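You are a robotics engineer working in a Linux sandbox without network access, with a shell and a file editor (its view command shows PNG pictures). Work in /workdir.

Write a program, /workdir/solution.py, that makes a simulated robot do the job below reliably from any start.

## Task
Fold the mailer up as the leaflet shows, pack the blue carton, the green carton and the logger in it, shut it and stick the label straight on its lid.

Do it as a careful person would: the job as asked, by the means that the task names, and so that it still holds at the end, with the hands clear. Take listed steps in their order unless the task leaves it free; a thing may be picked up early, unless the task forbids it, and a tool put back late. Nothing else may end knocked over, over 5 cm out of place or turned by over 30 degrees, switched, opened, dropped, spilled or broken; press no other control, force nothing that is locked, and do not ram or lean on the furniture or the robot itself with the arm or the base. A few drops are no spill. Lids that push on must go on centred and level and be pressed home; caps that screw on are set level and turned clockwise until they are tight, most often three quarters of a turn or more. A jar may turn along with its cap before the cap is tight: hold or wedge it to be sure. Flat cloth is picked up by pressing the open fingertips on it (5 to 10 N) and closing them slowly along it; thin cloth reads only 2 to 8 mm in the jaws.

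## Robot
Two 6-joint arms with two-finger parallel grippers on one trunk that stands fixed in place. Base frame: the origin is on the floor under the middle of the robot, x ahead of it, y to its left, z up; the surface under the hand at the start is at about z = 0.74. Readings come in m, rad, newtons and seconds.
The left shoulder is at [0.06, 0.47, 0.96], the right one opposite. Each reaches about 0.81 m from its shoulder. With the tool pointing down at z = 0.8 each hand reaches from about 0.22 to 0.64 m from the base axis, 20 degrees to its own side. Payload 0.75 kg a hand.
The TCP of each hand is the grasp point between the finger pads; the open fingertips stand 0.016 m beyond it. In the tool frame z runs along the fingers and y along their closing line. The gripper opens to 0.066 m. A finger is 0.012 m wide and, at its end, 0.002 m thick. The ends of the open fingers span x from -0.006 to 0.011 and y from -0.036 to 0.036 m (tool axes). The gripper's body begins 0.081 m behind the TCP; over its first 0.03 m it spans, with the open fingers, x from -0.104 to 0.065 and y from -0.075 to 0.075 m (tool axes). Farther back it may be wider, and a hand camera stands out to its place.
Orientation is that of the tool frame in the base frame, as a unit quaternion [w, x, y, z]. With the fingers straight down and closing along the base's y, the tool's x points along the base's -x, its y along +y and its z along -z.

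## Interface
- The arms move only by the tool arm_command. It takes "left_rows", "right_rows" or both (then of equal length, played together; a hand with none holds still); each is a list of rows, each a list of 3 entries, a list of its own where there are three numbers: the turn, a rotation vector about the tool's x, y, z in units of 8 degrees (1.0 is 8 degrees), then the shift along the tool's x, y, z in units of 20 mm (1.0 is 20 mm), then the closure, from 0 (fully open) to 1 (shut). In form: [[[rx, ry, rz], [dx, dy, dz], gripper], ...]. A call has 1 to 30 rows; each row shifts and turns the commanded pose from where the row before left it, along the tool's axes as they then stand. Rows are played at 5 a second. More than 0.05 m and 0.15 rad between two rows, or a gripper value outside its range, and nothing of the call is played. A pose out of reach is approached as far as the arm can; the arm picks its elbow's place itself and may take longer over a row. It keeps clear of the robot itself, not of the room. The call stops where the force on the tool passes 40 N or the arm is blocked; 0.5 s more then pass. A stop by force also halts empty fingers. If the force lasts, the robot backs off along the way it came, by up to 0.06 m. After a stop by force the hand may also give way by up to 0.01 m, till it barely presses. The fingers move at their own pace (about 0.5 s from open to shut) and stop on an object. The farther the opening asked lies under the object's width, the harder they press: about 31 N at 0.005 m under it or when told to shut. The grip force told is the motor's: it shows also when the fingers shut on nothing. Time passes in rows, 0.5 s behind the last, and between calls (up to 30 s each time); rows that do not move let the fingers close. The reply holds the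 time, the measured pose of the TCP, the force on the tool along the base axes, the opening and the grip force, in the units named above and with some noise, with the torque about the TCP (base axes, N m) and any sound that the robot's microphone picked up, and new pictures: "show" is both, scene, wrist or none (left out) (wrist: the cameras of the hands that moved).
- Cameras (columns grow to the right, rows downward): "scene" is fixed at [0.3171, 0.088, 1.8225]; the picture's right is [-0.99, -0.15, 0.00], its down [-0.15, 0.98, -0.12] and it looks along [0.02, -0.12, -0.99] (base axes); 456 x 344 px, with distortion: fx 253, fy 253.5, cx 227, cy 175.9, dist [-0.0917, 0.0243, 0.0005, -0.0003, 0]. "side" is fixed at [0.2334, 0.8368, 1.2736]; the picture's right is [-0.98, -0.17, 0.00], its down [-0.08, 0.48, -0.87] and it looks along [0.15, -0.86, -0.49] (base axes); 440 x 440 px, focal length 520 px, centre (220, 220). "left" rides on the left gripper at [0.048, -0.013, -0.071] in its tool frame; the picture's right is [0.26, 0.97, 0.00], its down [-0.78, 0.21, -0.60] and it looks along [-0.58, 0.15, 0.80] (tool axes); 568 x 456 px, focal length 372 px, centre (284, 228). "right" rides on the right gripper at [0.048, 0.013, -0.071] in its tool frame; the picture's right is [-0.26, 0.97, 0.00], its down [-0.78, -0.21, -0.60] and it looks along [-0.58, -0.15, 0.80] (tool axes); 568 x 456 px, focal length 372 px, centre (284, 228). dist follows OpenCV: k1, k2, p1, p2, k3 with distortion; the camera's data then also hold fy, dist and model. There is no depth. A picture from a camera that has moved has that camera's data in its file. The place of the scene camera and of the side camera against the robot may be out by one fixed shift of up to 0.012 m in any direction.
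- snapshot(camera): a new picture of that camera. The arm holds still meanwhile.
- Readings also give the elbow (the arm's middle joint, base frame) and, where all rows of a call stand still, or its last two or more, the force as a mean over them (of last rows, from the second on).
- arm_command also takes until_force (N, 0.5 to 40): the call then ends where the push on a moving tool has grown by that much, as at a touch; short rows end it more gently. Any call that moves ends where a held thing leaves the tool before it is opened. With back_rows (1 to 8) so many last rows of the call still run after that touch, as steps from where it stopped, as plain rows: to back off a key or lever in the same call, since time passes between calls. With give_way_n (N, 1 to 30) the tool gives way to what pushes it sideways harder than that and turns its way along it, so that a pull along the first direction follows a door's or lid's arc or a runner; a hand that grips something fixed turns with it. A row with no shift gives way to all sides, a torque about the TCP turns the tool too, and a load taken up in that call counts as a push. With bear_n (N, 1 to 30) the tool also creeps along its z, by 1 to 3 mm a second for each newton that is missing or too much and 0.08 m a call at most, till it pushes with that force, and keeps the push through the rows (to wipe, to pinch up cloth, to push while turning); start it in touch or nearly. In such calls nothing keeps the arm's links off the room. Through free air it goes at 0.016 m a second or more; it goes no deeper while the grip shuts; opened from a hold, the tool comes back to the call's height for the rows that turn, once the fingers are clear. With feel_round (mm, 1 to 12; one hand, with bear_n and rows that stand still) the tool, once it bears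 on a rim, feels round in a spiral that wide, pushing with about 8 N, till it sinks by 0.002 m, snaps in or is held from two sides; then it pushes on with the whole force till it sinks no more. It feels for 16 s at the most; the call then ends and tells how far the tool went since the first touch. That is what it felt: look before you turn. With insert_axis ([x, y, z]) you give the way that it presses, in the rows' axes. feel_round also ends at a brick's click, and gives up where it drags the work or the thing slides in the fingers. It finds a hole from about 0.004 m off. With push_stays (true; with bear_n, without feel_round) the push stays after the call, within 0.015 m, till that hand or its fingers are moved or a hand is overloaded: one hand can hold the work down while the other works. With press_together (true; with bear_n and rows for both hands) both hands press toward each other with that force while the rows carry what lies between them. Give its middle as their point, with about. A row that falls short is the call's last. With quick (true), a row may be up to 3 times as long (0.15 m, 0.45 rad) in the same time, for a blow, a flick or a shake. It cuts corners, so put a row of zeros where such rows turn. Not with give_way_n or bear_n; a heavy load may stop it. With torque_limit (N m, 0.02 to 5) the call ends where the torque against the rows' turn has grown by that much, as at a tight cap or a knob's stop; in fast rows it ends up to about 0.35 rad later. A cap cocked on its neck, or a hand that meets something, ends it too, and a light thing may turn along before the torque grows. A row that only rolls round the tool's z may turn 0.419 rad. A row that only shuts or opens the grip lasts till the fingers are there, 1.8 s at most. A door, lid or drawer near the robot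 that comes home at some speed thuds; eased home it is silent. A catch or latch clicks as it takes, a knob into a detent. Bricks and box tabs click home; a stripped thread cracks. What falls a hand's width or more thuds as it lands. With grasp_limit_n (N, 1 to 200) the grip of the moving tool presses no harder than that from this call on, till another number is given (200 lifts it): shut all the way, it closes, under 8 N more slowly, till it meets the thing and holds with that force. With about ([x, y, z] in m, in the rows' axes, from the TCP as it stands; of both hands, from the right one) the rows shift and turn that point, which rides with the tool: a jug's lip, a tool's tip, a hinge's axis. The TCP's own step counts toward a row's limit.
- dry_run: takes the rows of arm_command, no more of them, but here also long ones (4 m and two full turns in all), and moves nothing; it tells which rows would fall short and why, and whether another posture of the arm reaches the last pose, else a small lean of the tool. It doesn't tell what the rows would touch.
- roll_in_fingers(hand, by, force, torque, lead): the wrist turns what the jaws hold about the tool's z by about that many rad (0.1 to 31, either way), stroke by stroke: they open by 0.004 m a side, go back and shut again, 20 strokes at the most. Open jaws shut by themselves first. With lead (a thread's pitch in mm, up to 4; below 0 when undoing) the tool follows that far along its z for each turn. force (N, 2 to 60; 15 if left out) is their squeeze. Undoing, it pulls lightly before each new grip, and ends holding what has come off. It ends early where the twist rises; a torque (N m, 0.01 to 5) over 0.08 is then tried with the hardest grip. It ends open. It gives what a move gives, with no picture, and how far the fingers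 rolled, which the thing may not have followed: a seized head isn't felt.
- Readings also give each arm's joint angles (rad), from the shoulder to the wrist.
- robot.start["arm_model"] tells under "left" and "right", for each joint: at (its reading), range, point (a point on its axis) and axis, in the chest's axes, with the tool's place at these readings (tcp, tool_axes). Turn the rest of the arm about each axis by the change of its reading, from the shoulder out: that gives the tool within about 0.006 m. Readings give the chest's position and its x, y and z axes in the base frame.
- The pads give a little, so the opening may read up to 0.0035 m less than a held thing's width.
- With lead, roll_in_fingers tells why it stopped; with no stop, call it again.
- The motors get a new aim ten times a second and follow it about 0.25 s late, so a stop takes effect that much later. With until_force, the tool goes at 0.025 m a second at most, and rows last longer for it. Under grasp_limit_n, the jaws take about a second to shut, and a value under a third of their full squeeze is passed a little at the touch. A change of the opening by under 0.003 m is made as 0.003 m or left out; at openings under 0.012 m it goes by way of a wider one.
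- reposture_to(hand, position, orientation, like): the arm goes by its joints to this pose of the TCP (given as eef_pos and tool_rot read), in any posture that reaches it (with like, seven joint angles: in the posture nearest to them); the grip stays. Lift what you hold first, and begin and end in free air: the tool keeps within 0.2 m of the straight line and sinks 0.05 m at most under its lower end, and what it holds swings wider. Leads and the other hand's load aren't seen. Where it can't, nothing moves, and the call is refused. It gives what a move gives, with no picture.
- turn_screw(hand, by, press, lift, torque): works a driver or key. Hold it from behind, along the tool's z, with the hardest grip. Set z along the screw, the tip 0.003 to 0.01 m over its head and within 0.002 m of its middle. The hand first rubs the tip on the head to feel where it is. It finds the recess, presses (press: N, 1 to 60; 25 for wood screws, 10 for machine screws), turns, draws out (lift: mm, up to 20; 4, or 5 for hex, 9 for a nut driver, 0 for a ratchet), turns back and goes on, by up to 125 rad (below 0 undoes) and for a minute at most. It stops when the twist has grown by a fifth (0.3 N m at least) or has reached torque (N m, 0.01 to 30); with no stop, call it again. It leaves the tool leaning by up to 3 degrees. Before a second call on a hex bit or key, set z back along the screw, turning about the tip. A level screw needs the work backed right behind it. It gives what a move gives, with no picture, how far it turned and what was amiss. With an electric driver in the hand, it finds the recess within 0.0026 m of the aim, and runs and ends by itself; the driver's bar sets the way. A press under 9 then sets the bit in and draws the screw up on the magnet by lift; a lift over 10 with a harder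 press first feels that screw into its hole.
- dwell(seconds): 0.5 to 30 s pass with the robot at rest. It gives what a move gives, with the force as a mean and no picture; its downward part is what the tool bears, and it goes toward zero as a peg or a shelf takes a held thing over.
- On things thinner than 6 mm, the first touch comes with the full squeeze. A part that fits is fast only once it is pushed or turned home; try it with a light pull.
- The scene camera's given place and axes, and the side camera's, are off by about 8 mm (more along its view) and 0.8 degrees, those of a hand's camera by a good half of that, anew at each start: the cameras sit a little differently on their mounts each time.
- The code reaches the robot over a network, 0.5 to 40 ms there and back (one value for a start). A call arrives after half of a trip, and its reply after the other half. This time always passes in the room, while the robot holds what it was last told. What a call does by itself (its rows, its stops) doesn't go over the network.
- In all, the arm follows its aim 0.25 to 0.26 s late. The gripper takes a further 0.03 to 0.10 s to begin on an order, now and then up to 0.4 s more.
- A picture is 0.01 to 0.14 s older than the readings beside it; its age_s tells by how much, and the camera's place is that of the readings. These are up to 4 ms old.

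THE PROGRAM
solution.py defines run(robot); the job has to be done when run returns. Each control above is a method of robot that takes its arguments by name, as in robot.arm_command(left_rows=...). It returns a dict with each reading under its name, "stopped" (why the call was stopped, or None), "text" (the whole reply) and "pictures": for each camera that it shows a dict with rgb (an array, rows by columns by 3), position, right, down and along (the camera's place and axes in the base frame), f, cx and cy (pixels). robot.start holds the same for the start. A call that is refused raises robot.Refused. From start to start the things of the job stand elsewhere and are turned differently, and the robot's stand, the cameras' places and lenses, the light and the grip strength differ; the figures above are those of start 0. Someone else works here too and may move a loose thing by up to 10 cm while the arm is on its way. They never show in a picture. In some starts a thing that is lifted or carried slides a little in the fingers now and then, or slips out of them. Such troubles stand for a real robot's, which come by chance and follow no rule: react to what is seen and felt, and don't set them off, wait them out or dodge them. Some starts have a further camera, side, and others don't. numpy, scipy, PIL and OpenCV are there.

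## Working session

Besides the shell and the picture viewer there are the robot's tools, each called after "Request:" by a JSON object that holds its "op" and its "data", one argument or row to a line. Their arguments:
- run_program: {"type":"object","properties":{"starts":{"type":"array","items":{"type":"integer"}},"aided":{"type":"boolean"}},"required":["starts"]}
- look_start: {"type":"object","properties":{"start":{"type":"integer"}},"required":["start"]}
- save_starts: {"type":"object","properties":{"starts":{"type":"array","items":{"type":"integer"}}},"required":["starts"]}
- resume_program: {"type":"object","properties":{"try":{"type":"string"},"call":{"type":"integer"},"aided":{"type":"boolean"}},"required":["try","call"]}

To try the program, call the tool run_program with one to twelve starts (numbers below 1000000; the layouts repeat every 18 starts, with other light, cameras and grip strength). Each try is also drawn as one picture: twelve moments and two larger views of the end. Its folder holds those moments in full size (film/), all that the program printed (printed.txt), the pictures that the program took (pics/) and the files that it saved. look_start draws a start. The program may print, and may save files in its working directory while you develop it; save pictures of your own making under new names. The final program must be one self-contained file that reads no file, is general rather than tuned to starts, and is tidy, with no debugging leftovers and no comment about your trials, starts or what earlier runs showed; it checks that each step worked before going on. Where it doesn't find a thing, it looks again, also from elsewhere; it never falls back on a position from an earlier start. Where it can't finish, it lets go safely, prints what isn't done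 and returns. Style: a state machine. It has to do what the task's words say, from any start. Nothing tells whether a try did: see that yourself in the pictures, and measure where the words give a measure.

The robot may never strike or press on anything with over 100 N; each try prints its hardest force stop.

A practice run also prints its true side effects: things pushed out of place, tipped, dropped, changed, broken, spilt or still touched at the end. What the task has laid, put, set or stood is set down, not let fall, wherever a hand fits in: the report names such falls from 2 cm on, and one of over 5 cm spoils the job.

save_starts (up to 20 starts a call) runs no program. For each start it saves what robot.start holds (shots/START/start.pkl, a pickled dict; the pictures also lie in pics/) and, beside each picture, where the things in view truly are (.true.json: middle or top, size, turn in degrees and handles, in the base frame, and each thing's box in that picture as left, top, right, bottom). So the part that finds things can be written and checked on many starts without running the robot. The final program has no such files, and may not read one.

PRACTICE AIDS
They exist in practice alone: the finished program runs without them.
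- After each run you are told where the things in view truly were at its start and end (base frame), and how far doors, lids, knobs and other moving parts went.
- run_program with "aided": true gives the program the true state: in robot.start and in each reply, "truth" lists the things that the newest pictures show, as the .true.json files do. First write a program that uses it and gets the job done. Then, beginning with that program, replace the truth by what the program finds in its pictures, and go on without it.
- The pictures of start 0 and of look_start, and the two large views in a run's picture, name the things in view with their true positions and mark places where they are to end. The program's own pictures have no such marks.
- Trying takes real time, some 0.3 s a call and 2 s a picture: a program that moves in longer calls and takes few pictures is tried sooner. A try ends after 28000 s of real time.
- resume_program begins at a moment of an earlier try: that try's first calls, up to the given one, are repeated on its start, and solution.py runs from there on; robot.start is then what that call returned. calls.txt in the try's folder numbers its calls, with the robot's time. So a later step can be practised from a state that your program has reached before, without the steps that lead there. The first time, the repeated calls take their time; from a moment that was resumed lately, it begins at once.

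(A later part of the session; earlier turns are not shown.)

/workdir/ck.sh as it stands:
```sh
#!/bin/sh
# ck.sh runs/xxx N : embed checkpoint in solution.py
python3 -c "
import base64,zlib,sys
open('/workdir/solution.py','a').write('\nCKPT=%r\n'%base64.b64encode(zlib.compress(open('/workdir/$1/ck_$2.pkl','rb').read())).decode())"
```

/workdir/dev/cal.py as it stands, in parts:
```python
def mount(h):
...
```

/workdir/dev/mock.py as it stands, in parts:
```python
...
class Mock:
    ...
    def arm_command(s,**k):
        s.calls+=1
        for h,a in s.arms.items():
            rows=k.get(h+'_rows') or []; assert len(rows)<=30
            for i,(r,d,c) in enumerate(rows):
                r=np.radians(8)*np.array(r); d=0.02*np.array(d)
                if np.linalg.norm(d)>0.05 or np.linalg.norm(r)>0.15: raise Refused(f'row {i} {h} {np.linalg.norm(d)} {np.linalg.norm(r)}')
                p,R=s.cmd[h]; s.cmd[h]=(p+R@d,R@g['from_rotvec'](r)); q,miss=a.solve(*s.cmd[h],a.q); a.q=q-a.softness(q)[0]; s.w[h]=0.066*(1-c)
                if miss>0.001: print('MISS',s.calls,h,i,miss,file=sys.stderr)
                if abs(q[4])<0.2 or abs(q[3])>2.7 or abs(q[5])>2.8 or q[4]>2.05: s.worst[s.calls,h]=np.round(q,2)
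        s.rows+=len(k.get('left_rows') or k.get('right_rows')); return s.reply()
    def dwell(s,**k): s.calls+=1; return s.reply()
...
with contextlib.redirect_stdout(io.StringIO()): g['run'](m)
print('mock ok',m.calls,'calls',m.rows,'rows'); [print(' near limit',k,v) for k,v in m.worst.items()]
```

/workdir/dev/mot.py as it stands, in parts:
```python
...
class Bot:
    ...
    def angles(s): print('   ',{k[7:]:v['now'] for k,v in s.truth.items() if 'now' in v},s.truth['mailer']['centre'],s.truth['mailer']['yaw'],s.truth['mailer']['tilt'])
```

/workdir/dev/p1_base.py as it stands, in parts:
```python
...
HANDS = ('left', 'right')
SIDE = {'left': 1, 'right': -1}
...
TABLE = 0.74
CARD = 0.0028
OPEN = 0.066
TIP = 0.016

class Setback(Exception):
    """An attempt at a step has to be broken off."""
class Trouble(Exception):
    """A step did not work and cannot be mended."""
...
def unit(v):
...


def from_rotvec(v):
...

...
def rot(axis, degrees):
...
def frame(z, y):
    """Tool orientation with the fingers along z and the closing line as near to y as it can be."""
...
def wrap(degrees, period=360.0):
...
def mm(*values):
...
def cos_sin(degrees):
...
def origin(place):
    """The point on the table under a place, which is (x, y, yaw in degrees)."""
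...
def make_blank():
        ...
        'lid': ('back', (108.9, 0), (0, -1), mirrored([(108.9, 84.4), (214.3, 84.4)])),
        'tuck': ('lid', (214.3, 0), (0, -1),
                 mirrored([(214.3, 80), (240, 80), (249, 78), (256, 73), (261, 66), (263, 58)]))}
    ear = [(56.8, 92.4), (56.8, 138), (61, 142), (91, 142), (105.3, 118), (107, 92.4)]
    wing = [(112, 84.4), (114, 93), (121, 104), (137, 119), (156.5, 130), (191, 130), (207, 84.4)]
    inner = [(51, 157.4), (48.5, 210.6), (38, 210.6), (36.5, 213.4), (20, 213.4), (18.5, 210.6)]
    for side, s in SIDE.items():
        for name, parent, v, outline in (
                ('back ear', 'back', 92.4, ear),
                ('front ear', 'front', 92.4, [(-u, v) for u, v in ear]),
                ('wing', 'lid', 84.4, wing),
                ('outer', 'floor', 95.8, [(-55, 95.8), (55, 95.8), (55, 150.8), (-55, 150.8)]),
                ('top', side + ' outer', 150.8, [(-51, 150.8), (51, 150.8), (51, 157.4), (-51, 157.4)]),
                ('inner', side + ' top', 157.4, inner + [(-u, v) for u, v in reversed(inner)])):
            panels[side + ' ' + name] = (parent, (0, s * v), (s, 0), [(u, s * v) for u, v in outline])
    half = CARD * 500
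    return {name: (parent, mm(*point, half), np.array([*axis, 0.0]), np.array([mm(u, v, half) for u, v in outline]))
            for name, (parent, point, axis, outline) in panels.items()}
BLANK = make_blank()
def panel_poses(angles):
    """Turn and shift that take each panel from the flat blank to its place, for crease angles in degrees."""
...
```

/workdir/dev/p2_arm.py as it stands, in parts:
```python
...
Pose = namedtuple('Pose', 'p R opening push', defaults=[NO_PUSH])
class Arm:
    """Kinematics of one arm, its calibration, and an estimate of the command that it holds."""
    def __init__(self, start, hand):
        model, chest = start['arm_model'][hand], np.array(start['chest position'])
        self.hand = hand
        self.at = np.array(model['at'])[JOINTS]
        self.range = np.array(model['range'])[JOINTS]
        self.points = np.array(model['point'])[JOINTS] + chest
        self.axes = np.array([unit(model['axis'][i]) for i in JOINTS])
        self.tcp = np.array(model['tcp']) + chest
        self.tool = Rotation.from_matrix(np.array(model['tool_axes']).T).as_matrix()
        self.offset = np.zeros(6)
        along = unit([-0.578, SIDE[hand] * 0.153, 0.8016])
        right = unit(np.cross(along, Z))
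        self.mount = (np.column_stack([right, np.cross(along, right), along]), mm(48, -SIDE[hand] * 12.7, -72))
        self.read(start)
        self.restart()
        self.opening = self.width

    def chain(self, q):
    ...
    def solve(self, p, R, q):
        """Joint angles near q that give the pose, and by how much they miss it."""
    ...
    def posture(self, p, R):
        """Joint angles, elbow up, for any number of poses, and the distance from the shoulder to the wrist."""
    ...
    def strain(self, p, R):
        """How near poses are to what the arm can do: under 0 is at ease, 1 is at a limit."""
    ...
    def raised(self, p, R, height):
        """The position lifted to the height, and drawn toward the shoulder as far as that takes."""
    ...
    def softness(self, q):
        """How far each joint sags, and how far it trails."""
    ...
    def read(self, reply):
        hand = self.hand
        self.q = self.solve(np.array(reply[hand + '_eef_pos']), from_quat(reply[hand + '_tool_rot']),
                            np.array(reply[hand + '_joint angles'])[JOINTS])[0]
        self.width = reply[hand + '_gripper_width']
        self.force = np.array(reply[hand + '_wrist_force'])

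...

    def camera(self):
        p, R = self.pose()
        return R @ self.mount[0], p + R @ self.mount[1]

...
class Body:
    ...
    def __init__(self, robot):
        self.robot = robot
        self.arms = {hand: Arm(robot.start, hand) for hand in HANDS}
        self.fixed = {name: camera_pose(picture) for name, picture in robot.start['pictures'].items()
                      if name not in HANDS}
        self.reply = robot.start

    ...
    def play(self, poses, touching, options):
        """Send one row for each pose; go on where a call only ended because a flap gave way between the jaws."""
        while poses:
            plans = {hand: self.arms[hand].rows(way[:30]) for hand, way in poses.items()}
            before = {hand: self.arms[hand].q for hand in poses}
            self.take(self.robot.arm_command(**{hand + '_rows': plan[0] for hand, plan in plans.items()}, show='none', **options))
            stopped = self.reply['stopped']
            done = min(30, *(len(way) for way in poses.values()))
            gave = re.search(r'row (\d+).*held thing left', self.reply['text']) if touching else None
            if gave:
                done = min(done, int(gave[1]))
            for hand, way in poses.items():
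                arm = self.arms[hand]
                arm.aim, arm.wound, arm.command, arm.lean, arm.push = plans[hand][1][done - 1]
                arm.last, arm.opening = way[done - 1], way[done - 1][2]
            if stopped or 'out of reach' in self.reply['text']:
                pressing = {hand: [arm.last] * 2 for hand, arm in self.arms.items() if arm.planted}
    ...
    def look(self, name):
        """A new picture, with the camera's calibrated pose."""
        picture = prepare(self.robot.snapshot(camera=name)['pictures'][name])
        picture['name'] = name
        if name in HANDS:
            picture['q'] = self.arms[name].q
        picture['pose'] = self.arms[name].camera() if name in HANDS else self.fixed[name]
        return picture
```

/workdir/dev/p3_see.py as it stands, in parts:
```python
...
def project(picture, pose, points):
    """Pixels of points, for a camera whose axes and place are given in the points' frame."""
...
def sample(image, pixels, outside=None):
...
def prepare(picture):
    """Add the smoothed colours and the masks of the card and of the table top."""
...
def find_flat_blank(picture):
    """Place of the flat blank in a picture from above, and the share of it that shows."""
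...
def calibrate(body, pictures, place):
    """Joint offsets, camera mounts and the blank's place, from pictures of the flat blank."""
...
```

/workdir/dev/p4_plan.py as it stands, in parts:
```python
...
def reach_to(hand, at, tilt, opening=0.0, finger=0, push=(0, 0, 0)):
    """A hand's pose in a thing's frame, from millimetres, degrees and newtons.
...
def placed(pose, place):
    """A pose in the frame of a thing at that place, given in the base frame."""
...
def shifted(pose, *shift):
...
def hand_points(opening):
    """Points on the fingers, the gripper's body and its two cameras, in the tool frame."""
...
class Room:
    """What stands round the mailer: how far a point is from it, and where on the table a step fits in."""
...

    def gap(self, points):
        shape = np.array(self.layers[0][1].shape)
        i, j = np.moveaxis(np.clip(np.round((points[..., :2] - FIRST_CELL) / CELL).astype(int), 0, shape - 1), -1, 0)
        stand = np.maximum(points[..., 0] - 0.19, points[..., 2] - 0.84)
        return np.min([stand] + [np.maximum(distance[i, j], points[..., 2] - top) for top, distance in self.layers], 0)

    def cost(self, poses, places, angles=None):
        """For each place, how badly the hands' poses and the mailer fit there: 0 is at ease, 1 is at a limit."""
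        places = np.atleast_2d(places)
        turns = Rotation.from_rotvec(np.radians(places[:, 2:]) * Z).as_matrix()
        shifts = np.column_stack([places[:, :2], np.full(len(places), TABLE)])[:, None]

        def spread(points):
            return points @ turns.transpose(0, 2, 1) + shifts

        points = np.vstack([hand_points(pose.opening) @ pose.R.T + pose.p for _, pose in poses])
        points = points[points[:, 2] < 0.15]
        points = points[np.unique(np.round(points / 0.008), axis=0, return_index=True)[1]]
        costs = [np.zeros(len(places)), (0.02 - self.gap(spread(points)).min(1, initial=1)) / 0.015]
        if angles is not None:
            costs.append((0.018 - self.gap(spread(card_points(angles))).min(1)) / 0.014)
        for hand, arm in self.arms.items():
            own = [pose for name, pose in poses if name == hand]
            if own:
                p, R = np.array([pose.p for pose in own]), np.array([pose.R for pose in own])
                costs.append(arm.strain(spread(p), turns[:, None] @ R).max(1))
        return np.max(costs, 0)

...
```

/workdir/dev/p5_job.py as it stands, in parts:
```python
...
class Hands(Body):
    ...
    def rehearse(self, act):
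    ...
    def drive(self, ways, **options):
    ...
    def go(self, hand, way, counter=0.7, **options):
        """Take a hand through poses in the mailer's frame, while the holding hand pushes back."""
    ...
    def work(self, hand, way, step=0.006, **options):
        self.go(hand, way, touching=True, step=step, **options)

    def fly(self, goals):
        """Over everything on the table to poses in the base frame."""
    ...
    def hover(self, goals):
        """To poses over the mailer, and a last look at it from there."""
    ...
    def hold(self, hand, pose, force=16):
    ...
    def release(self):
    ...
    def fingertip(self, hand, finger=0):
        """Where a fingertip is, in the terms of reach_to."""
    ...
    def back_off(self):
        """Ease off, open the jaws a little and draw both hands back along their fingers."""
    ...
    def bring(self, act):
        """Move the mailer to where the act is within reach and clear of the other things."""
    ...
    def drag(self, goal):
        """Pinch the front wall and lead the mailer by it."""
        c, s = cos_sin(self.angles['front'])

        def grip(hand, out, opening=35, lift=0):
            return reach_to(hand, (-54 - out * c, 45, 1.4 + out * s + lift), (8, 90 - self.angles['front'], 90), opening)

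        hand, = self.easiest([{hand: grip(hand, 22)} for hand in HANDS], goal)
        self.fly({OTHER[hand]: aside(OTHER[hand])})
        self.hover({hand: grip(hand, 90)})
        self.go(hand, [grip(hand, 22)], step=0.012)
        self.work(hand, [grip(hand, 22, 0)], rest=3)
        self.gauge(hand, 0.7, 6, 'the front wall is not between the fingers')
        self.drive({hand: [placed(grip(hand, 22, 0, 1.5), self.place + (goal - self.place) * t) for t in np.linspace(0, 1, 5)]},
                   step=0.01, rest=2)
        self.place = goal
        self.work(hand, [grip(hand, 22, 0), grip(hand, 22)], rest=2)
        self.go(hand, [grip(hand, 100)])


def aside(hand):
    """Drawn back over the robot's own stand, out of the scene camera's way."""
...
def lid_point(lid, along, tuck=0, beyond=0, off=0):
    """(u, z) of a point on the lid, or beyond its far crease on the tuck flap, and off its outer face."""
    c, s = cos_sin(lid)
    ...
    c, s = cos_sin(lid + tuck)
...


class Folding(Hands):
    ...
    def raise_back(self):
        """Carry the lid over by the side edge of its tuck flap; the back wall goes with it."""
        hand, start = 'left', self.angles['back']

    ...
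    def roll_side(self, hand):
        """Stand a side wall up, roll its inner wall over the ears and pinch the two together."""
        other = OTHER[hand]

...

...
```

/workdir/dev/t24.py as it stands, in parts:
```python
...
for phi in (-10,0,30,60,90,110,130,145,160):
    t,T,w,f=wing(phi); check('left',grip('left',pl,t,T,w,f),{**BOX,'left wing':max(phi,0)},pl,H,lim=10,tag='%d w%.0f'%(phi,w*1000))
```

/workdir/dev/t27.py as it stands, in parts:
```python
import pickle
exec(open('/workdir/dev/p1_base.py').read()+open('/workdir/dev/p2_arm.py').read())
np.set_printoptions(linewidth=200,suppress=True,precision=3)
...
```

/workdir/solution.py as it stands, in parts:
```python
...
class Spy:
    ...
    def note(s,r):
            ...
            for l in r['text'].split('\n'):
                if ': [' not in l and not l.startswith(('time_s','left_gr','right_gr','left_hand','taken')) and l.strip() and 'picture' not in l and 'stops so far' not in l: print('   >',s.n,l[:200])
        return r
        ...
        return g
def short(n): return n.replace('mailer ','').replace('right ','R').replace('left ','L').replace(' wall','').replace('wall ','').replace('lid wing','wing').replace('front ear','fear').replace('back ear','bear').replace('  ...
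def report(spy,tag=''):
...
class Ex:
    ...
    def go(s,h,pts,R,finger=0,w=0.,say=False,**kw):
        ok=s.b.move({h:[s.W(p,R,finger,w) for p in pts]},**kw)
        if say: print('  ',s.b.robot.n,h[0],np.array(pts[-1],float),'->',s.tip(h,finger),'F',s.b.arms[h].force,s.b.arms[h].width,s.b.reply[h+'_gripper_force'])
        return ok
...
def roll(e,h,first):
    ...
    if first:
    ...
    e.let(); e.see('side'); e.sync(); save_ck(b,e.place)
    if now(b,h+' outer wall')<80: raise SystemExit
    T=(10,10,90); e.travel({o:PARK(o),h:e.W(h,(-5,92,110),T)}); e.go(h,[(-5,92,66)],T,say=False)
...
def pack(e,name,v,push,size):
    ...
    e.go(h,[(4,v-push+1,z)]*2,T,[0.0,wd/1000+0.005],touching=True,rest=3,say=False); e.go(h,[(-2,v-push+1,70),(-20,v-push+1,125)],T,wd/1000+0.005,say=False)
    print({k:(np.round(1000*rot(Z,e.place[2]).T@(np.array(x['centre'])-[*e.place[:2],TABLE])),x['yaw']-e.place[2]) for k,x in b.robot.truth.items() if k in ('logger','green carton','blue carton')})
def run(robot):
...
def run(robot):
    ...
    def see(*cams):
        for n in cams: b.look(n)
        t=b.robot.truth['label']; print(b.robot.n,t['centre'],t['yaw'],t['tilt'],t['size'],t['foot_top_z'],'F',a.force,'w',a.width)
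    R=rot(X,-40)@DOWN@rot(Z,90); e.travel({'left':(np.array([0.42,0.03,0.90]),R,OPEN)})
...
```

View /workdir/v/a.png

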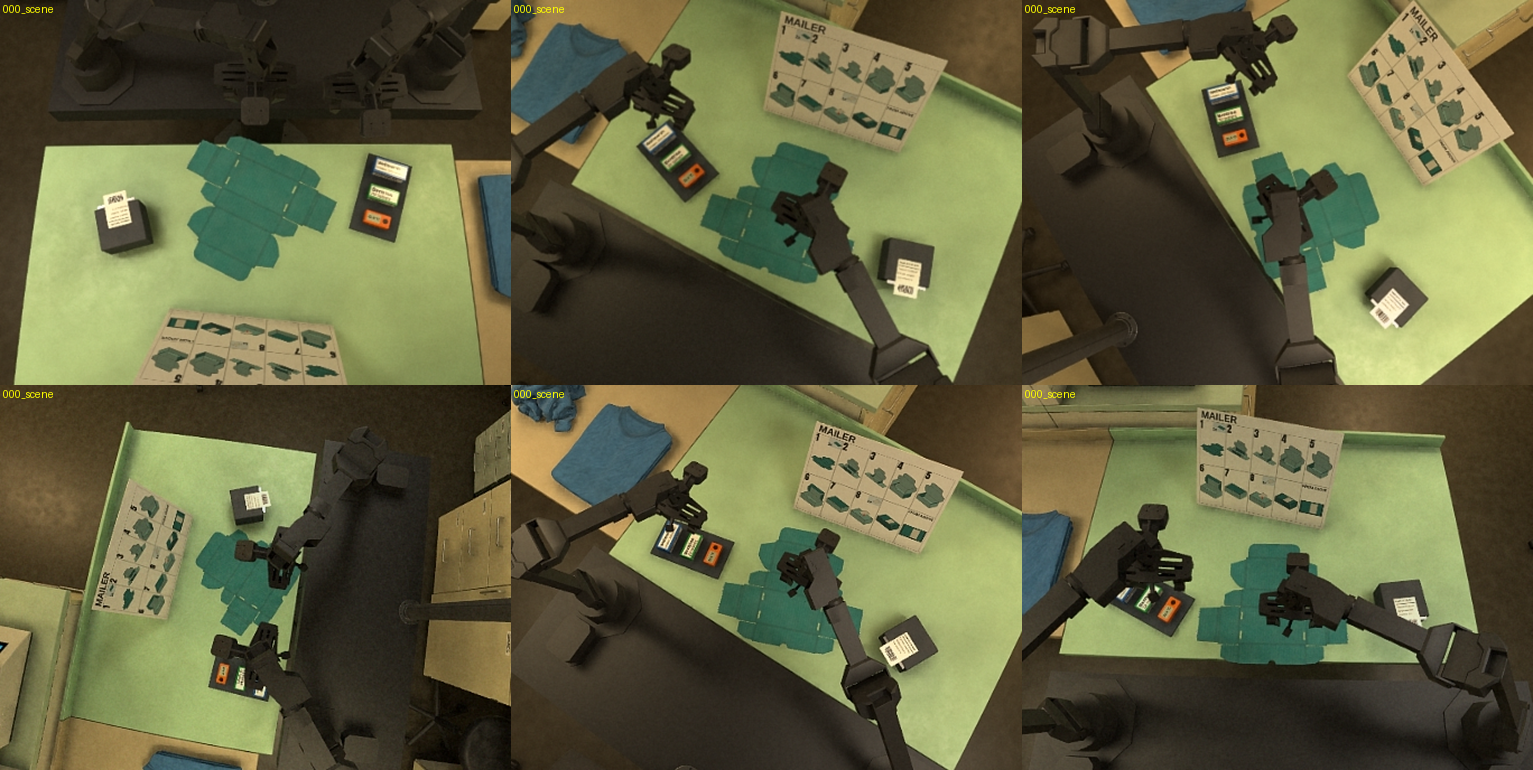

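```bash
cd /workdir; cat >> dev/p3_see.py <<'EOF'
def table_cells(height=0.0):
    xs, ys = FIRST_CELL[0] + CELL * np.arange(140), FIRST_CELL[1] + CELL * np.arange(240)
    return np.stack(np.meshgrid(xs, ys, [TABLE + height], indexing='ij'), -1)[:, :, 0]


def find_taken(pictures):
    """The cells of the table that no picture shows as bare top or as card."""
    cells = table_cells()
    free = cells[..., 0] < 0.255
    for picture in pictures:
        bare = cv2.morphologyEx(picture['card'] + picture['table'], cv2.MORPH_CLOSE, np.ones((3, 3)))
        seen = sample(bare, project(picture, picture['pose'], cells), 0) > 0.5
        free |= cv2.morphologyEx(seen.astype(np.uint8), cv2.MORPH_OPEN, cv2.getStructuringElement(cv2.MORPH_ELLIPSE, (15, 15))) > 0
    return cv2.morphologyEx((~free).astype(np.uint8), cv2.MORPH_OPEN, np.ones((5, 5))) > 0


EOF
sed -i 's/^TIP = 0.016$/TIP = 0.016\nCELL = 0.005\nFIRST_CELL = np.array([0.15, -0.6])/' dev/p1_base.py
cat > dev/p6_run.py <<'EOF'
# ---------------------------------------------------------------- packing and labelling

ITEMS = {'logger': (70, 36, 18), 'green carton': (82, 40, 20), 'blue carton': (92, 44, 30)}
BERTHS = {'logger': (-39, -39), 'green carton': (10, -12), 'blue carton': (37, 37)}    # v where set in, v where left
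LABEL = (90, 60)
LABEL_AT = (1.3, -20, 57.7)

Thing = namedtuple('Thing', 'p R')


def relative(thing, to):
    return Thing((thing.p - to.p) @ to.R, to.R.T @ thing.R)


def carrying(held, p, R, opening=0.0):
    """The hand's pose that brings a held thing to a position, in millimetres, and an orientation."""
    R = R @ held.R.T
    return Pose(mm(*p) - R @ held.p, R, opening / 1000)


class Packing(Folding):
    """The acts that fill and label the mailer."""

    def fetch(self, name, held):
        hand, width = 'left', ITEMS[name][1]

        def grip(item, lift, opening):
            poses = [carrying(held, 1000 * item.p + lift * Z, item.R @ rot(Z, half), opening) for half in (0, 180)]
            return min(poses, key=lambda pose: self.arms[hand].strain(pose.p, pose.R))

        item = self.find_item(name)
        for _ in range(3):
            self.fly({hand: grip(item, 70, 66), 'right': self.view('right')})
            item, before = self.sight_item(name, item), item
            if np.linalg.norm(item.p - before.p) < 0.012:
                break
        self.drive({hand: [grip(item, 25, width + 18)]})
        self.drive({hand: [grip(item, 0, width + 18)]}, step=0.006)
        self.drive({hand: [grip(item, 0, 0)]}, touching=True, rest=3)
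        self.gauge(hand, width - 5, width + 2, f'the {name} is not between the fingers')
        self.drive({hand: [grip(item, 30, 0)]}, step=0.01)

    def pack(self, name):
        """Carry an item over, lower it to the floor, push it up to its neighbour and let go."""
        hand, (_, width, height), (first, last) = 'left', ITEMS[name], BERTHS[name]
        depth = 11 if height < 25 else 13
        held = relative(Thing(np.zeros(3), np.eye(3)), reach_to(hand, (0, 0, height / 2 - depth), (0, 15, 180)))

        def at(u, v, lift, opening=0):
            return carrying(held, (u, v, CARD * 1000 + height / 2 + lift), np.eye(3), opening)

        if self.rehearsed is None:
            self.fetch(name, held)
        self.hover({hand: at(-20, first, 95)})
        self.go(hand, [at(0, first, 72)], step=0.012)
        self.gauge(hand, width - 5, width + 2, f'the {name} has slipped out of the fingers')
        if self.rehearsed is None:
            held = self.sight_held(name, held)
        self.go(hand, [at(0, first, 66), at(0, first, 8)], step=0.008)
        self.work(hand, [at(0, first, 2), at(0, last - (last != first), 2), at(0, last, -1)], step=0.003)
        self.work(hand, [at(0, last, 0), at(0, last, 0, width + 5)], rest=3)
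        self.go(hand, [at(-5, last, 55, width + 5), at(-22, last, 105, width + 5)])

    def peel_label(self):
        """Pinch the label's free end and draw it off the feeder; gives its far edge in the tool frame."""
        hand = 'right'

        def pinch(label, pitch, slant, opening=30, back=0, up=0):
            tip = rot(Y, pitch)
            R = frame(tip @ rot(Z, -slant) @ X, -tip @ Z)
            at = mm(-29 - back, 8 * (slant > 0), up)
            return Pose(label.p + label.R @ (at - R @ mm(2.3, 0, TIP * 1000)), label.R @ R, opening / 1000)

        def cost(choice):
            poses = [pinch(label, *choice, back=back) for back in (0, 30)]
            ease = self.room.cost([(hand, pose._replace(p=pose.p - TABLE * Z)) for pose in poses], np.zeros(3), cells=False)[0]
            return max(ease, 0.3) + choice[0] / 300 + choice[1] / 300

        label = self.find_label()
        choice = min(((pitch, slant) for pitch in (45, 55, 65) for slant in (0, 15, 30, 45)), key=cost)
        self.fly({hand: pinch(label, *choice, 66, 30, 70)})
        label = self.sight_label(label)
        self.drive({hand: [pinch(label, *choice, back=30)]}, step=0.01)
        self.drive({hand: [pinch(label, *choice)]}, step=0.006)
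        self.drive({hand: [pinch(label, *choice, 0, 0, 6)]}, touching=True, rest=4)
        self.drive({hand: [pinch(label, *choice, 0, back, up) for up, back in ((12, 0), (28, 0), (55, 0), (100, 0))]}, step=0.006, touching=True)
        tip = rot(Y, choice[0])
        edge = Thing(label.p + label.R @ (mm(-29, 0, 0) + tip @ mm(29 + LABEL[0] / 2, 0, 0)), label.R @ tip)
        return relative(edge, pinch(label, *choice))

    def stick_label(self):
        """Set the label's far edge on the lid, lay the rest down, and draw the finger out from under it."""
        hand, other, pitch = 'right', 'left', 40
        u, v, z = LABEL_AT
        held = Thing(mm(2.3, 0, 90), frame(X, -Z).T) if self.rehearsed is not None else self.peel_label()

        def edge(lift, ahead=0, opening=0):
            pose = carrying(held, (u + LABEL[0] / 2 + ahead, v, z + lift), rot(Y, pitch), opening)
            return pose._replace(p=pose.p + mm(opening / 2)[0] * rot(Y, pitch) @ Z)

        def laid(height, back=0, opening=0):
            c, s = cos_sin(pitch)
            free = np.linalg.norm((held.p - mm(2.3, 0, TIP * 1000)) @ held.R[:, 0]) * 1000
            run = np.sqrt(free ** 2 - height ** 2) - 0.12 * height * (1 - height / (free * s))
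            return edge(height - free * s, free * c - run - back, opening)

        def press(along, lift, force=0):
            return reach_to(other, (u + along, v, z + lift), (25, -15, 0), 30, 0, (0, 0, -force))

        self.hover({hand: edge(30), other: self.unplaced(self.view(other, 0.26))})
        if self.rehearsed is None:
            held = self.sight_held_label(held)
        self.go(hand, [edge(8)], step=0.006)
        if self.rehearsed is None:
            held = self.sight_held_label(held)
        self.work(hand, [edge(4), edge(0)] + [laid(height) for height in (40, 30, 20, 12, 7)], step=0.002)
        self.go(other, [press(33, 60), press(33, 10)])
        self.hold(other, press(33, 0), 6)
        self.work(hand, [laid(7, 0, 14)], rest=2)
        self.work(hand, [laid(7, 40, 14)], step=0.003)
        self.go(hand, [shifted(laid(7, 55, 14), 0, 0, 50)])
        self.release()

    def smooth_label(self):
        hand, (u, v, z) = 'left', LABEL_AT

        def dab(along, lift, force=0):
            return reach_to(hand, (u + along, v, z + lift), (0, 5, 0), 34, 0, (0, 0, -force))

        self.hover({hand: dab(38, 60), 'right': self.unplaced(self.view('right'))})
        for along in np.linspace(38, -38, 7):
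            self.work(hand, [dab(along, 8), dab(along, 0), dab(along, 0, 7), dab(along, 0, 7), dab(along, 0), dab(along, 8)], step=0.004)
        self.go(hand, [dab(-38, 60)])


# ---------------------------------------------------------------- the job

State = namedtuple('State', 'name act done tries')
SURVEY = ((60, 90, 0.30, (0, 0, 0)), (30, 110, 0.24, (10, -20, -35)), (70, 60, 0.27, (35, 10, 30)),
          (40, 60, 0.25, (45, -25, 0)), (20, 100, 0.22, (20, -10, 60)))


class Job(Packing):
    """The states of the job, and the looking that tells whether each is reached."""

    def __init__(self, robot):
        super().__init__(robot)
        self.attempt, self.things, self.finished = 0, {}, set()

    def aim_camera(self, hand, target, distance, tilt):
        arm = self.arms[hand]
        R = reach_to(hand, (0, 0, 0), tilt).R
        p = target - R @ (arm.mount[0] @ unit([0, -0.2, 1]) * distance + arm.mount[1])
        return Pose(arm.raised(p, R, 0.86), R, OPEN)

    def view(self, hand, distance=0.36):
        outward = 70 if self.angles[hand + ' outer'] < 60 else 25
        target = placed(reach_to(hand, (20, outward, 20), (0, 0, 0)), self.place).p
        return self.aim_camera(hand, target, distance, (11, 5, 65))

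    def unplaced(self, pose):
        return Pose(*relative(pose, Thing(origin(self.place), rot(Z, self.place[2]))), pose.opening)

    def survey(self):
        """Find the blank, calibrate the arms and the cameras on it, and map what stands round it."""
        first = [dict(prepare(self.robot.start['pictures'][name]), name=name) for name in self.fixed]
        self.fly({hand: aside(hand) for hand in HANDS})
        pictures = [self.look(name) for name in self.fixed]
        place, share = find_flat_blank(pictures[0])
        for hand in HANDS:
            for u, v, distance, tilt in SURVEY:
                target = placed(reach_to(hand, (u, v, -16), (0, 0, 0)), place).p
                self.fly({hand: self.aim_camera(hand, target, distance, tilt)})
                pictures.append(self.look(hand))
            self.fly({hand: aside(hand)})
        self.place = calibrate(self, pictures, place)
        if self.place is None:
            raise Setback('the blank was not seen well enough')
        for picture in first + pictures:
            picture['pose'] = self.fixed.get(picture['name']) or self.arms[picture['name']].camera(picture['q'])
        self.room = Room(self.arms, find_taken(first + pictures), self.find_label().p)

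    def inspect(self):
        self.fly({hand: self.view(hand) for hand in HANDS})
        self.measure([self.look(name) for name in (*HANDS, 'scene')])

    def confirm(self):
        self.measure([self.look(name) for name in HANDS], False)

    def edge_height(self, name):
        R, t = panel_poses(self.angles)[name]
        return 1000 * (BLANK[name][3] @ R.T + t)[:, 2].max() - CARD * 500

    def states(self):
        def bent(name, least):
            return lambda: self.angles[name] >= least

        def lifted(name, least):
            return lambda: self.edge_height(name) >= least

        def once(name, act):
            def marked():
                act()
                if self.rehearsed is None:
                    self.finished.add(name)
            return State(name, marked, lambda: name in self.finished, 2)

        def each(make, hands=HANDS):
            return [state for hand in hands for state in make(hand)]

        return [
            *each(lambda hand: [State(f'pry the {hand} side flap', partial(self.pry, hand, (0, 210.6), (0, 1), 36, 10),
                                      lifted(hand + ' inner', 7), 4)]),
            State('pry the front wall', partial(self.pry, 'left', (-108.8, 75), (-1, 0), 38, 10), bent('front', 12), 4),
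            State('raise the front wall', self.raise_front, bent('front', 68), 3),
            State('pry the tuck flap', partial(self.pry, 'left', (263, 40), (1, 0), 32, 11), lifted('tuck', 7), 4),
            State('raise the back wall', self.raise_back, bent('back', 68), 3),
            *each(lambda hand: [State(f'fold the {hand} {wall} ear in', partial(self.fold_ear, hand, wall),
                                      bent(f'{hand} {wall} ear', 70), 3) for wall in ('back', 'front')]),
            *each(lambda hand: [State(f'raise the {hand} side wall', partial(self.raise_side, hand), bent(hand + ' outer', 25), 3)]),
            *each(lambda hand: [State(f'roll the {hand} inner wall in', partial(self.roll_side, hand), partial(self.rolled, hand), 3),
                                once(f'lock the {hand} side wall', partial(self.lock_side, hand))]),
            *(State(f'pack the {name}', partial(self.pack, name), partial(self.packed, name), 4) for name in ITEMS),
            *each(lambda hand: [State(f'fold the {hand} wing in', partial(self.fold_wing, hand), bent(hand + ' wing', 74), 3)]),
            State('bend the tuck flap', self.fold_tuck, bent('tuck', 42), 3),
            State('shut the lid', self.shut_lid, lambda: self.angles['lid'] > 85 and self.angles['tuck'] > 80, 3),
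            State('stick the label on', self.stick_label, self.labelled, 2),
            once('smooth the label', self.smooth_label)]

    def achieve(self, state):
        """Act and look, till the state's goal is seen to hold."""
        for self.attempt in range(state.tries):
            if state.done():
                return
            try:
                self.bring(state.act)
                state.act()
            except Setback as setback:
                print(f'{state.name}: {setback}')
                self.back_off()
            self.inspect()
        if not state.done():
            raise Trouble(state.name)
EOF
python3 - <<'EOF'
import re
s=open('/workdir/dev/p2_arm.py').read()
s=s.replace("""    def camera(self):
        p, R = self.pose()
        return""","""    def camera(self, q):
        p, R = self.chain(q + self.offset)[:2]
        return""")
s=s.replace("self.arms[name].camera() if name","self.arms[name].camera(picture['q']) if name")
open('/workdir/dev/p2_arm.py','w').write(s)
s=open('/workdir/dev/p4_plan.py').read()
s=s.replace("def gap(self, points):","def gap(self, points, cells=True):").replace("for top, distance in self.layers], 0)","for top, distance in self.layers if cells], 0)")
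s=s.replace("def cost(self, poses, places, angles=None):","def cost(self, poses, places, angles=None, cells=True):").replace("self.gap(spread(points)).min(1, initial=1)","self.gap(spread(points), cells).min(1, initial=1)")
open('/workdir/dev/p4_plan.py','w').write(s)
EOF
cat > dev/devjob2.py <<'EOF'
import pickle, time, traceback, base64, zlib
np.set_printoptions(linewidth=200,suppress=True,precision=1)
class Spy:
    def __init__(s,robot): s.rb=robot; s.start=robot.start; s.Refused=robot.Refused; s.n=0; s.shots=0; s.truth={}; s.fresh=set(); s.note(robot.start)
    def note(s,r):
        for t in r.get('truth') or []: s.truth[t['name']]=t; s.fresh.add(t['name'])
        for l in r.get('text','').split('\n'):
            if ': [' not in l and not l.startswith(('time_s','left_gr','right_gr','left_hand','taken')) and l.strip() and 'picture' not in l and 'stops so far' not in l and 'held thing left' not in l: print('   >',s.n,l[:160])
        return r
    def __getattr__(s,k):
        f=getattr(s.rb,k)
        def g(**kw):
            s.n+=1; s.shots+=k=='snapshot'; return s.note(f(**kw))
        return g
NAMES={'front':'front wall','back':'back wall','lid':'lid','tuck':'tuck flap'}
for _h in HANDS: NAMES.update({_h+' '+a:_h+' '+b for a,b in (('back ear','back ear'),('front ear','front ear'),('wing','lid wing'),('outer','outer wall'),('top','wall top'),('inner','inner wall'))})
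def short(n): return n.replace('right ','R').replace('left ','L').replace('front ear','fe').replace('back ear','be').replace('outer','o').replace('top','t').replace('inner','i').replace('wing','w')
def true_place(spy): m=spy.truth['mailer']; return np.array([*m['centre'][:2],wrap(m['yaw']+90.,180)])
def true_angles(spy): return {k:spy.truth['mailer '+v]['now'] for k,v in NAMES.items() if 'mailer '+v in spy.truth}
def true_thing(spy,name):
    t=spy.truth[name]; return Thing(np.array(t['centre']),rot(Z,wrap(t['yaw']+90.,180) if name=='label' else t['yaw']))
CKPT=None; UNTIL=None; TRACE=False; SKIP=()
class Dev(Job):
    """logs and checkpoints"""
    log=[]; state=None; shown={}
    def look(s,name):
        p=super().look(name); p['shot']=s.robot.shots; return p
    def record(s,kind,pictures,**more):
        keep=('name','pose','q','f','fy','cx','cy','dist','shot','position','right','down','along')
        s.log.append(dict(kind=kind,n=s.robot.n,state=s.state,attempt=s.attempt,pictures=[{k:p[k] for k in keep if k in p} for p in pictures],
            truth=dict(s.robot.truth),fresh=set(s.robot.fresh),place=s.place,angles=dict(s.angles),hands={h:(*a.pose(),a.width) for h,a in s.arms.items()},**more)); s.robot.fresh=set()
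    def tell(s):
        a=true_angles(s.robot); ch={k:v for k,v in a.items() if abs(v-s.shown.get(k,0))>1.5}; s.shown={**s.shown,**ch}
        print(f'  [{s.robot.n}]',' '.join(f'{short(k)}={v:.0f}' for k,v in ch.items()),'|',true_place(s.robot)*[1000,1000,1],'tilt %d'%s.robot.truth['mailer']['tilt'] if s.robot.truth['mailer']['tilt'] else '')
    def inspect(s):
        super().inspect(); s.tell()
    def slide(s,goal): print('  slide',goal*[1000,1000,1]); super().slide(goal)
    def drag(s,goal): print('  drag',goal*[1000,1000,1]); super().drag(goal)
    def move(s,ways,**k):
        ok=super().move(ways,**k)
        if TRACE and s.place is not None and (k.get('touching') or not ok):
            for h in ways:
                a=s.arms[h]; e=1000*(a.pose()[0]-a.last[0])@rot(Z,s.place[2])*[1,SIDE[h],1]; print('     ',s.robot.n,h[0],'tip',s.fingertip(h),'err',e,'F',a.force,'w %.1f'%(a.width*1000))
        return ok
    def save(s):
        d={k:v for k,v in s.__dict__.items() if k not in ('robot','reply','room','arms','log')}
        pickle.dump(dict(n=s.robot.n,truth=s.robot.truth,d=d,arms={h:{k:tuple(v) if k=='last' else v for k,v in a.__dict__.items()} for h,a in s.arms.items()},room=s.room.layers),open(f'ck_{s.robot.n}.pkl','wb'))
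    def load(s):
        c=pickle.loads(zlib.decompress(base64.b64decode(CKPT))); s.robot.n=c['n']; s.robot.truth=c['truth']; s.__dict__.update(c['d'])
        for h,v in c['arms'].items(): a=Arm.__new__(Arm); a.__dict__.update(v); s.arms[h]=a
        s.room=Room.__new__(Room); s.room.arms=s.arms; s.room.layers=c['room']
class Aided(Dev):
    def measure(s,pictures,full=True):
        s.record('inspect' if full else 'confirm',pictures); p=true_place(s.robot)
        if not full and np.linalg.norm((p-s.place)[:2])>0.01: s.place=p; raise Setback('the mailer has moved')
        s.place=p; s.angles.update(true_angles(s.robot))
    def find_item(s,name):
        s.fly({'left':aside('left')}); s.record('find item',[s.look('scene')],name=name); return true_thing(s.robot,name)
    def sight_item(s,name,item):
        s.record('item',[s.look('left')],name=name); return true_thing(s.robot,name)
    def sight_held(s,name,held):
        s.record('held',[s.look(h) for h in HANDS],name=name,held=tuple(held)); t=relative(true_thing(s.robot,name),Thing(*s.arms['left'].pose()))
        print('  held',name,(t.p-held.p)@held.R*1000,'tilt',s.robot.truth[name]['tilt']); return held._replace(p=t.p)
    def packed(s,name):
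        t=relative(true_thing(s.robot,name),Thing(origin(s.place),rot(Z,s.place[2]))); ok=(np.abs(t.p)<[0.03,0.08,0.03]).all()
        if ok: print('  in',name,t.p*1000,'%.0f'%wrap(s.robot.truth[name]['yaw']-s.place[2],180),'tilt',s.robot.truth[name]['tilt'])
        return ok
    def find_label(s):
        if s.room: s.fly({'right':aside('right')})
        s.record('find label',[s.look('scene')]); return true_thing(s.robot,'label')
    def sight_label(s,label):
        s.record('label',[s.look('right')]); return true_thing(s.robot,'label')
    def sight_held_label(s,held):
        s.record('held label',[s.look(h) for h in HANDS],held=tuple(held)); t=s.robot.truth['label']; print('  label',t['centre'],t['yaw'],t['tilt'],t['foot_top_z'])
        p,R=s.arms['right'].pose(); print('  believed edge',(p+R@held.p)*1000); return held
    def labelled(s):
        t=relative(true_thing(s.robot,'label'),Thing(origin(s.place),rot(Z,s.place[2]))); ok=(np.abs(t.p)<[0.03,0.08,0.07]).all()
        if ok: print('  label at',t.p*1000,'%.0f'%wrap(s.robot.truth['label']['yaw']+90-s.place[2],180),s.robot.truth['label']['foot_top_z'])
        return ok
def run(robot):
    job=Aided(Spy(robot)); t0=time.time()
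    try:
        if CKPT: job.load()
        else:
            job.survey(); print('survey',(job.place-true_place(job.robot))*[1000,1000,1],job.place*[1000,1000,1]); job.inspect()
        states=job.states(); names=[s.name for s in states]
        for state in states[names.index(job.state) if job.state else 0:]:
            job.state=state.name; job.save(); print(job.robot.n,state.name)
            if state.name==UNTIL: break
            if state.name not in SKIP: job.achieve(state)
        else: job.labelled()
    except Exception: print(traceback.format_exc()[-500:])
    pickle.dump(job.log,open('log.pkl','wb')); print('calls',job.robot.n,'real %.0f s'%(time.time()-t0))
EOF
cat > b.sh <<'EOF'
#!/bin/sh
# b.sh [run-prefix call] ['extra python'] : dev build, optionally with a checkpoint
cd /workdir/dev; cat p1_base.py p2_arm.py p3_see.py p4_plan.py p5_job.py p6_run.py devjob2.py > ../solution.py; cd ..
if [ $# -ge 2 ]; then ./ck.sh runs/$(ls runs | grep "^$1") $2; shift 2; fi
[ -n "$1" ] && printf '%s\n' "$1" >> solution.py
python3 -m py_compile solution.py
EOF
chmod +x b.sh; ./b.sh
cat > dev/mock2.py <<'EOF'
"""kinematic dry run of the whole job over the saved starts"""
import runpy,pickle,sys,copy,numpy as np,io,contextlib,os,json,glob,time
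os.chdir('/tmp'); G=runpy.run_path('/workdir/solution.py'); g=G['run'].__globals__; globals().update({k:v for k,v in g.items() if not k.startswith('__')})
class Refused(Exception): pass
class Mock:
    Refused=Refused
    def __init__(s,n):
        s.start=pickle.load(open(f'/workdir/shots/{n}/start.pkl','rb')); s.calls=0; s.rows=0; s.worst={}
        s.start['truth']=[t for f in glob.glob(f'/workdir/shots/{n}/pics/*.true.json') for t in json.load(open(f))['things']]
    def bind(s,b):
        s.b=b; s.arms=copy.deepcopy(b.arms); s.cmd={h:a.chain(a.command)[:2] for h,a in s.arms.items()}; s.w={h:a.width for h,a in s.arms.items()}
    def reply(s):
        r=dict(stopped=None,text='',pictures=s.start['pictures'])
        for h,a in s.arms.items():
            p,R=a.chain(a.q)[:2]; x,y,z,w=Rotation.from_matrix(R).as_quat()
            r.update({h+'_eef_pos':p,h+'_tool_rot':[w,x,y,z],h+'_joint angles':np.insert(a.q,2,0),h+'_gripper_width':s.w[h],h+'_wrist_force':np.zeros(3),h+'_moment':np.zeros(3),h+'_gripper_force':0})
        return r
    def arm_command(s,**k):
        s.calls+=1; n=len(k.get('left_rows') or k.get('right_rows'))
        for i in range(n):
            for h,a in s.arms.items():
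                if not k.get(h+'_rows'): continue
                r,d,c=k[h+'_rows'][i]; r=np.radians(8)*np.array(r); d=0.02*np.array(d)
                if np.linalg.norm(d)>0.05 or np.linalg.norm(r)>0.15: raise Refused(f'row {i} {h} {np.linalg.norm(d)} {np.linalg.norm(r)}')
                p,R=s.cmd[h]; s.cmd[h]=(p+R@d,R@from_rotvec(r)); q,miss=a.solve(*s.cmd[h],a.q); a.q=q-a.softness(q)[0]; s.w[h]=0.066*(1-c)
                if miss>0.001: s.worst[s.b.state,h,'miss']=round(miss,3)
                if abs(q[4])<0.22 or abs(q[3])>2.9 or abs(q[5])>2.95 or q[4]>2.15: s.worst[s.b.state,h]=np.round(q,2)
            P={h:hand_points(s.w[h])@a.chain(a.q)[1].T+a.chain(a.q)[0] for h,a in s.arms.items()}
            d=np.linalg.norm(P['left'][:,None]-P['right'],axis=2).min()
            if d<0.02: s.worst[s.b.state,'hands']=min(round(d,3),s.worst.get((s.b.state,'hands'),1))
            if s.b.room:
                for h in P:
                    d=s.b.room.gap(P[h],not s.b.state.startswith(('pack','stick'))).min()
                    if d<0.006: s.worst[s.b.state,h,'room']=min(round(d,3),s.worst.get((s.b.state,h,'room'),1))
        s.rows+=n; return s.reply()
    def dwell(s,**k): s.calls+=1; return s.reply()
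    def snapshot(s,**k): s.calls+=1; return s.reply()
AFTER={'pry the H side flap':{'H top':8,'H inner':8},'pry the front wall':{'front':20},'raise the front wall':{'front':77},'pry the tuck flap':{'tuck':13},'raise the back wall':{'back':77},
 'fold the H back ear in':{'H back ear':80},'fold the H front ear in':{'H front ear':80},'raise the H side wall':{'H outer':40,'H top':15,'H inner':15},
 'roll the H inner wall in':{'H outer':90,'H top':82,'H inner':97,'front':88,'back':88,'H back ear':90,'H front ear':90},'fold the H wing in':{'H wing':82},'bend the tuck flap':{'tuck':53,'lid':-11},'shut the lid':{'lid':91,'tuck':88,'left wing':89,'right wing':89}}
AFTER={k.replace('H',h):{a.replace('H',h):b for a,b in v.items()} for k,v in AFTER.items() for h in HANDS}
class M(Aided):
    def look(s,name): return {}
    def measure(s,*a): pass
    def tell(s): pass
    def gauge(s,hand,low,high,t): return (low+high)/2
    def sight_held(s,name,held): return held
    def sight_held_label(s,held): return held
    def slide(s,goal): print('   slide',s.state,goal*[1000,1000,1]); Job.slide(s,goal)
    def drag(s,goal): print('   drag',s.state,goal*[1000,1000,1]); Job.drag(s,goal)
for n in map(int,sys.argv[1:]):
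    m=Mock(n); j=M(Spy(m)); m.bind(j); j.state='survey'; T=j.robot.truth; j.place=true_place(j.robot); print('start',n,j.place*[1000,1000,1]); t0=time.time()
    if any(k not in T for k in (*ITEMS,'label')): print('  truth incomplete'); continue
    cells=table_cells(); taken=cells[...,0]>0.68
    for th,c,half in ((true_thing(j.robot,'green carton'),(0,0),(0.065,0.115)),(true_thing(j.robot,'label'),(0.038,0),(0.065,0.065)),(true_thing(j.robot,'label'),(0,0),(0.045,0.03))):
        taken|=(np.abs(((cells-th.p)@th.R)[...,:2]-c)<half).all(-1)
    j.fly({h:aside(h) for h in HANDS})
    for h in HANDS:
        for u,v,d,tilt in SURVEY: j.fly({h:j.aim_camera(h,placed(reach_to(h,(u,v,-16),(0,0,0)),j.place).p,d,tilt)})
        j.fly({h:aside(h)})
    j.room=Room(j.arms,taken,np.array(T['label']['centre'])); j.inspect()
    for st in j.states():
        j.state=st.name
        try:
            j.bring(st.act); c=j.room.cost(j.rehearse(st.act),j.place,j.angles)[0]
            if c>0.7: print('   cost',st.name,round(c,2))
            st.act(); j.angles.update(AFTER.get(st.name,{})); j.inspect()
        except (Setback,Refused) as e: print('   !!',st.name,e); j.holder=None; j.rehearsed=None; j.angles.update(AFTER.get(st.name,{}))
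    print('  ',m.calls,'calls',m.rows,'rows','%.0f s'%(time.time()-t0)); [print('   near limit',k,v) for k,v in m.worst.items()]
EOF
python3 dev/mock2.py 17 2>&1 | tail -40
```

```text
start 17 [340.  48.   0.]
Traceback (most recent call last):
  File "/workdir/dev/mock2.py", line 59, in <module>
    for u,v,d,tilt in SURVEY: j.fly({h:j.aim_camera(h,placed(reach_to(h,(u,v,-16),(0,0,0)),j.place).p,d,tilt)})
                              ~~~~~^^^^^^^^^^^^^^^^^^^^^^^^^^^^^^^^^^^^^^^^^^^^^^^^^^^^^^^^^^^^^^^^^^^^^^^^^^^^
  File "/workdir/solution.py", line 784, in fly
    if not self.travel(goals, height):
           ~~~~~~~~~~~^^^^^^^^^^^^^^^
  File "/workdir/solution.py", line 335, in travel
    return self.move(ways, step=0.03, turn=0.12)
           ~~~~~~~~~^^^^^^^^^^^^^^^^^^^^^^^^^^^^
  File "/workdir/solution.py", line 1483, in move
    ok=super().move(ways,**k)
  File "/workdir/solution.py", line 321, in move
    return self.play({hand: way + way[-1:] * rest for hand, way in poses.items()}, touching, options)
           ~~~~~~~~~^^^^^^^^^^^^^^^^^^^^^^^^^^^^^^^^^^^^^^^^^^^^^^^^^^^^^^^^^^^^^^^^^^^^^^^^^^^^^^^^^
  File "/workdir/solution.py", line 342, in play
    self.take(self.robot.arm_command(**{hand + '_rows': plan[0] for hand, plan in plans.items()}, show='none', **options))
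              ~~~~~~~~~~~~~~~~~~~~~~^^^^^^^^^^^^^^^^^^^^^^^^^^^^^^^^^^^^^^^^^^^^^^^^^^^^^^^^^^^^^^^^^^^^^^^^^^^^^^^^^^^^^
  File "/workdir/solution.py", line 1456, in g
    s.n+=1; s.shots+=k=='snapshot'; return s.note(f(**kw))
                                                  ~^^^^^^
  File "/workdir/dev/mock2.py", line 24, in arm_command
    if np.linalg.norm(d)>0.05 or np.linalg.norm(r)>0.15: raise Refused(f'row {i} {h} {np.linalg.norm(d)} {np.linalg.norm(r)}')
                                                         ^^^^^^^^^^^^^^^^^^^^^^^^^^^^^^^^^^^^^^^^^^^^^^^^^^^^^^^^^^^^^^^^^^^^^
Refused: row 0 right 0.05231798153381304 0.04700280699479668
```

```bash
cd /workdir; python3 - <<'EOF'
import runpy,pickle,numpy as np
G=runpy.run_path('solution.py'); globals().update({k:v for k,v in G.items() if not k.startswith('__')})
class R_: pass
r=R_(); r.start=pickle.load(open('shots/17/start.pkl','rb')); j=Job(r); j.place=np.array([0.34,0.048,0])
np.set_printoptions(precision=2)
for h in HANDS:
    a=j.arms[h]; P=aside(h); print(h,P.p,a.posture(P.p,P.R))
    for u,v,d,tilt in SURVEY:
        P=j.aim_camera(h,placed(reach_to(h,(u,v,-16),(0,0,0)),j.place).p,d,tilt); print(P.p,a.posture(P.p,P.R),a.strain(P.p,P.R))
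    P=j.view(h); print('view',P.p,a.posture(P.p,P.R),a.strain(P.p,P.R))
EOF
```

```text
left [0.14 0.19 1.01] (array([ 1.29, -0.2 ,  1.97, -0.  ,  1.37, -0.1 ]), np.float64(0.38284763961520996))
[0.33 0.12 0.94] (array([ 0.92,  0.33,  1.53, -0.  ,  1.28,  0.92]), np.float64(0.4760748700150733)) -4.178414999314847
[0.39 0.14 0.89] (array([0.64, 0.57, 1.35, 0.35, 1.42, 1.13]), np.float64(0.5082692327872563)) -2.715034873306528
[0.32 0.21 0.86] (array([ 0.57,  0.07,  2.4 ,  1.19,  0.42, -0.95]), np.float64(0.2737965075831935)) -0.020751713165289773
[0.4  0.21 0.87] (array([ 0.3 ,  0.55,  1.71,  0.86,  1.33, -0.3 ]), np.float64(0.44176404256658214)) -4.469645074597701
[0.35 0.22 0.86] (array([ 0.5 ,  0.28,  1.97,  0.49,  0.95, -0.87]), np.float64(0.38359710936269187)) -3.284131973772718
view [0.27 0.24 1.  ] (array([ 0.77, -0.27,  2.06,  0.08,  1.15, -0.39]), np.float64(0.36091420436258814)) -4.272855109064704
right [ 0.14 -0.19  1.01] (array([ 1.29, -0.2 ,  1.97,  0.  ,  1.37, -0.1 ]), np.float64(0.38284763961520996))
[ 0.33 -0.02  0.94] (array([1.04, 0.62, 1.06, 0.  , 1.47, 1.04]), np.float64(0.5509021994894051)) -0.7771727504815837
[ 0.39 -0.05  0.89] (array([0.78, 0.82, 0.9 , 0.36, 1.57, 1.33]), np.float64(0.56918238994138)) 0.05374499733545868
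[ 0.32 -0.12  0.86] (array([ 0.82,  0.22,  2.17,  1.  ,  0.31, -0.55]), np.float64(0.3344399616240082)) 0.6732923752058448
[ 0.4  -0.12  0.87] (array([ 0.49,  0.65,  1.52,  0.93,  1.26, -0.13]), np.float64(0.4786929796215218)) -4.059410017203553
[ 0.35 -0.13  0.86] (array([ 0.7 ,  0.42,  1.73,  0.47,  0.96, -0.64]), np.float64(0.43700457549551913)) -3.349596448501503
view [ 0.27 -0.15  1.  ] (array([ 0.97, -0.03,  1.81,  0.04,  1.15, -0.17]), np.float64(0.41900292350367735)) -4.562849441150693
```

```bash
cd /workdir; sed -i 's/(70, 60, 0.27, (35, 10, 30))/(70, 60, 0.30, (18, -8, 80))/; s/(20, 100, 0.22, (20, -10, 60))/(20, 100, 0.24, (5, -20, 115))/' dev/p6_run.py; ./b.sh; python3 dev/mock2.py 17 2>&1 | tail -40
```

```text
start 17 [340.  48.   0.]
Traceback (most recent call last):
  File "/workdir/dev/mock2.py", line 59, in <module>
    for u,v,d,tilt in SURVEY: j.fly({h:j.aim_camera(h,placed(reach_to(h,(u,v,-16),(0,0,0)),j.place).p,d,tilt)})
                              ~~~~~^^^^^^^^^^^^^^^^^^^^^^^^^^^^^^^^^^^^^^^^^^^^^^^^^^^^^^^^^^^^^^^^^^^^^^^^^^^^
  File "/workdir/solution.py", line 784, in fly
    if not self.travel(goals, height):
           ~~~~~~~~~~~^^^^^^^^^^^^^^^
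  File "/workdir/solution.py", line 335, in travel
    return self.move(ways, step=0.03, turn=0.12)
           ~~~~~~~~~^^^^^^^^^^^^^^^^^^^^^^^^^^^^
  File "/workdir/solution.py", line 1483, in move
    ok=super().move(ways,**k)
  File "/workdir/solution.py", line 321, in move
    return self.play({hand: way + way[-1:] * rest for hand, way in poses.items()}, touching, options)
           ~~~~~~~~~^^^^^^^^^^^^^^^^^^^^^^^^^^^^^^^^^^^^^^^^^^^^^^^^^^^^^^^^^^^^^^^^^^^^^^^^^^^^^^^^^
  File "/workdir/solution.py", line 342, in play
    self.take(self.robot.arm_command(**{hand + '_rows': plan[0] for hand, plan in plans.items()}, show='none', **options))
              ~~~~~~~~~~~~~~~~~~~~~~^^^^^^^^^^^^^^^^^^^^^^^^^^^^^^^^^^^^^^^^^^^^^^^^^^^^^^^^^^^^^^^^^^^^^^^^^^^^^^^^^^^^^
  File "/workdir/solution.py", line 1456, in g
    s.n+=1; s.shots+=k=='snapshot'; return s.note(f(**kw))
                                                  ~^^^^^^
  File "/workdir/dev/mock2.py", line 24, in arm_command
    if np.linalg.norm(d)>0.05 or np.linalg.norm(r)>0.15: raise Refused(f'row {i} {h} {np.linalg.norm(d)} {np.linalg.norm(r)}')
                                                         ^^^^^^^^^^^^^^^^^^^^^^^^^^^^^^^^^^^^^^^^^^^^^^^^^^^^^^^^^^^^^^^^^^^^^
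Refused: row 0 right 0.05231798153381304 0.04700280699479668
```

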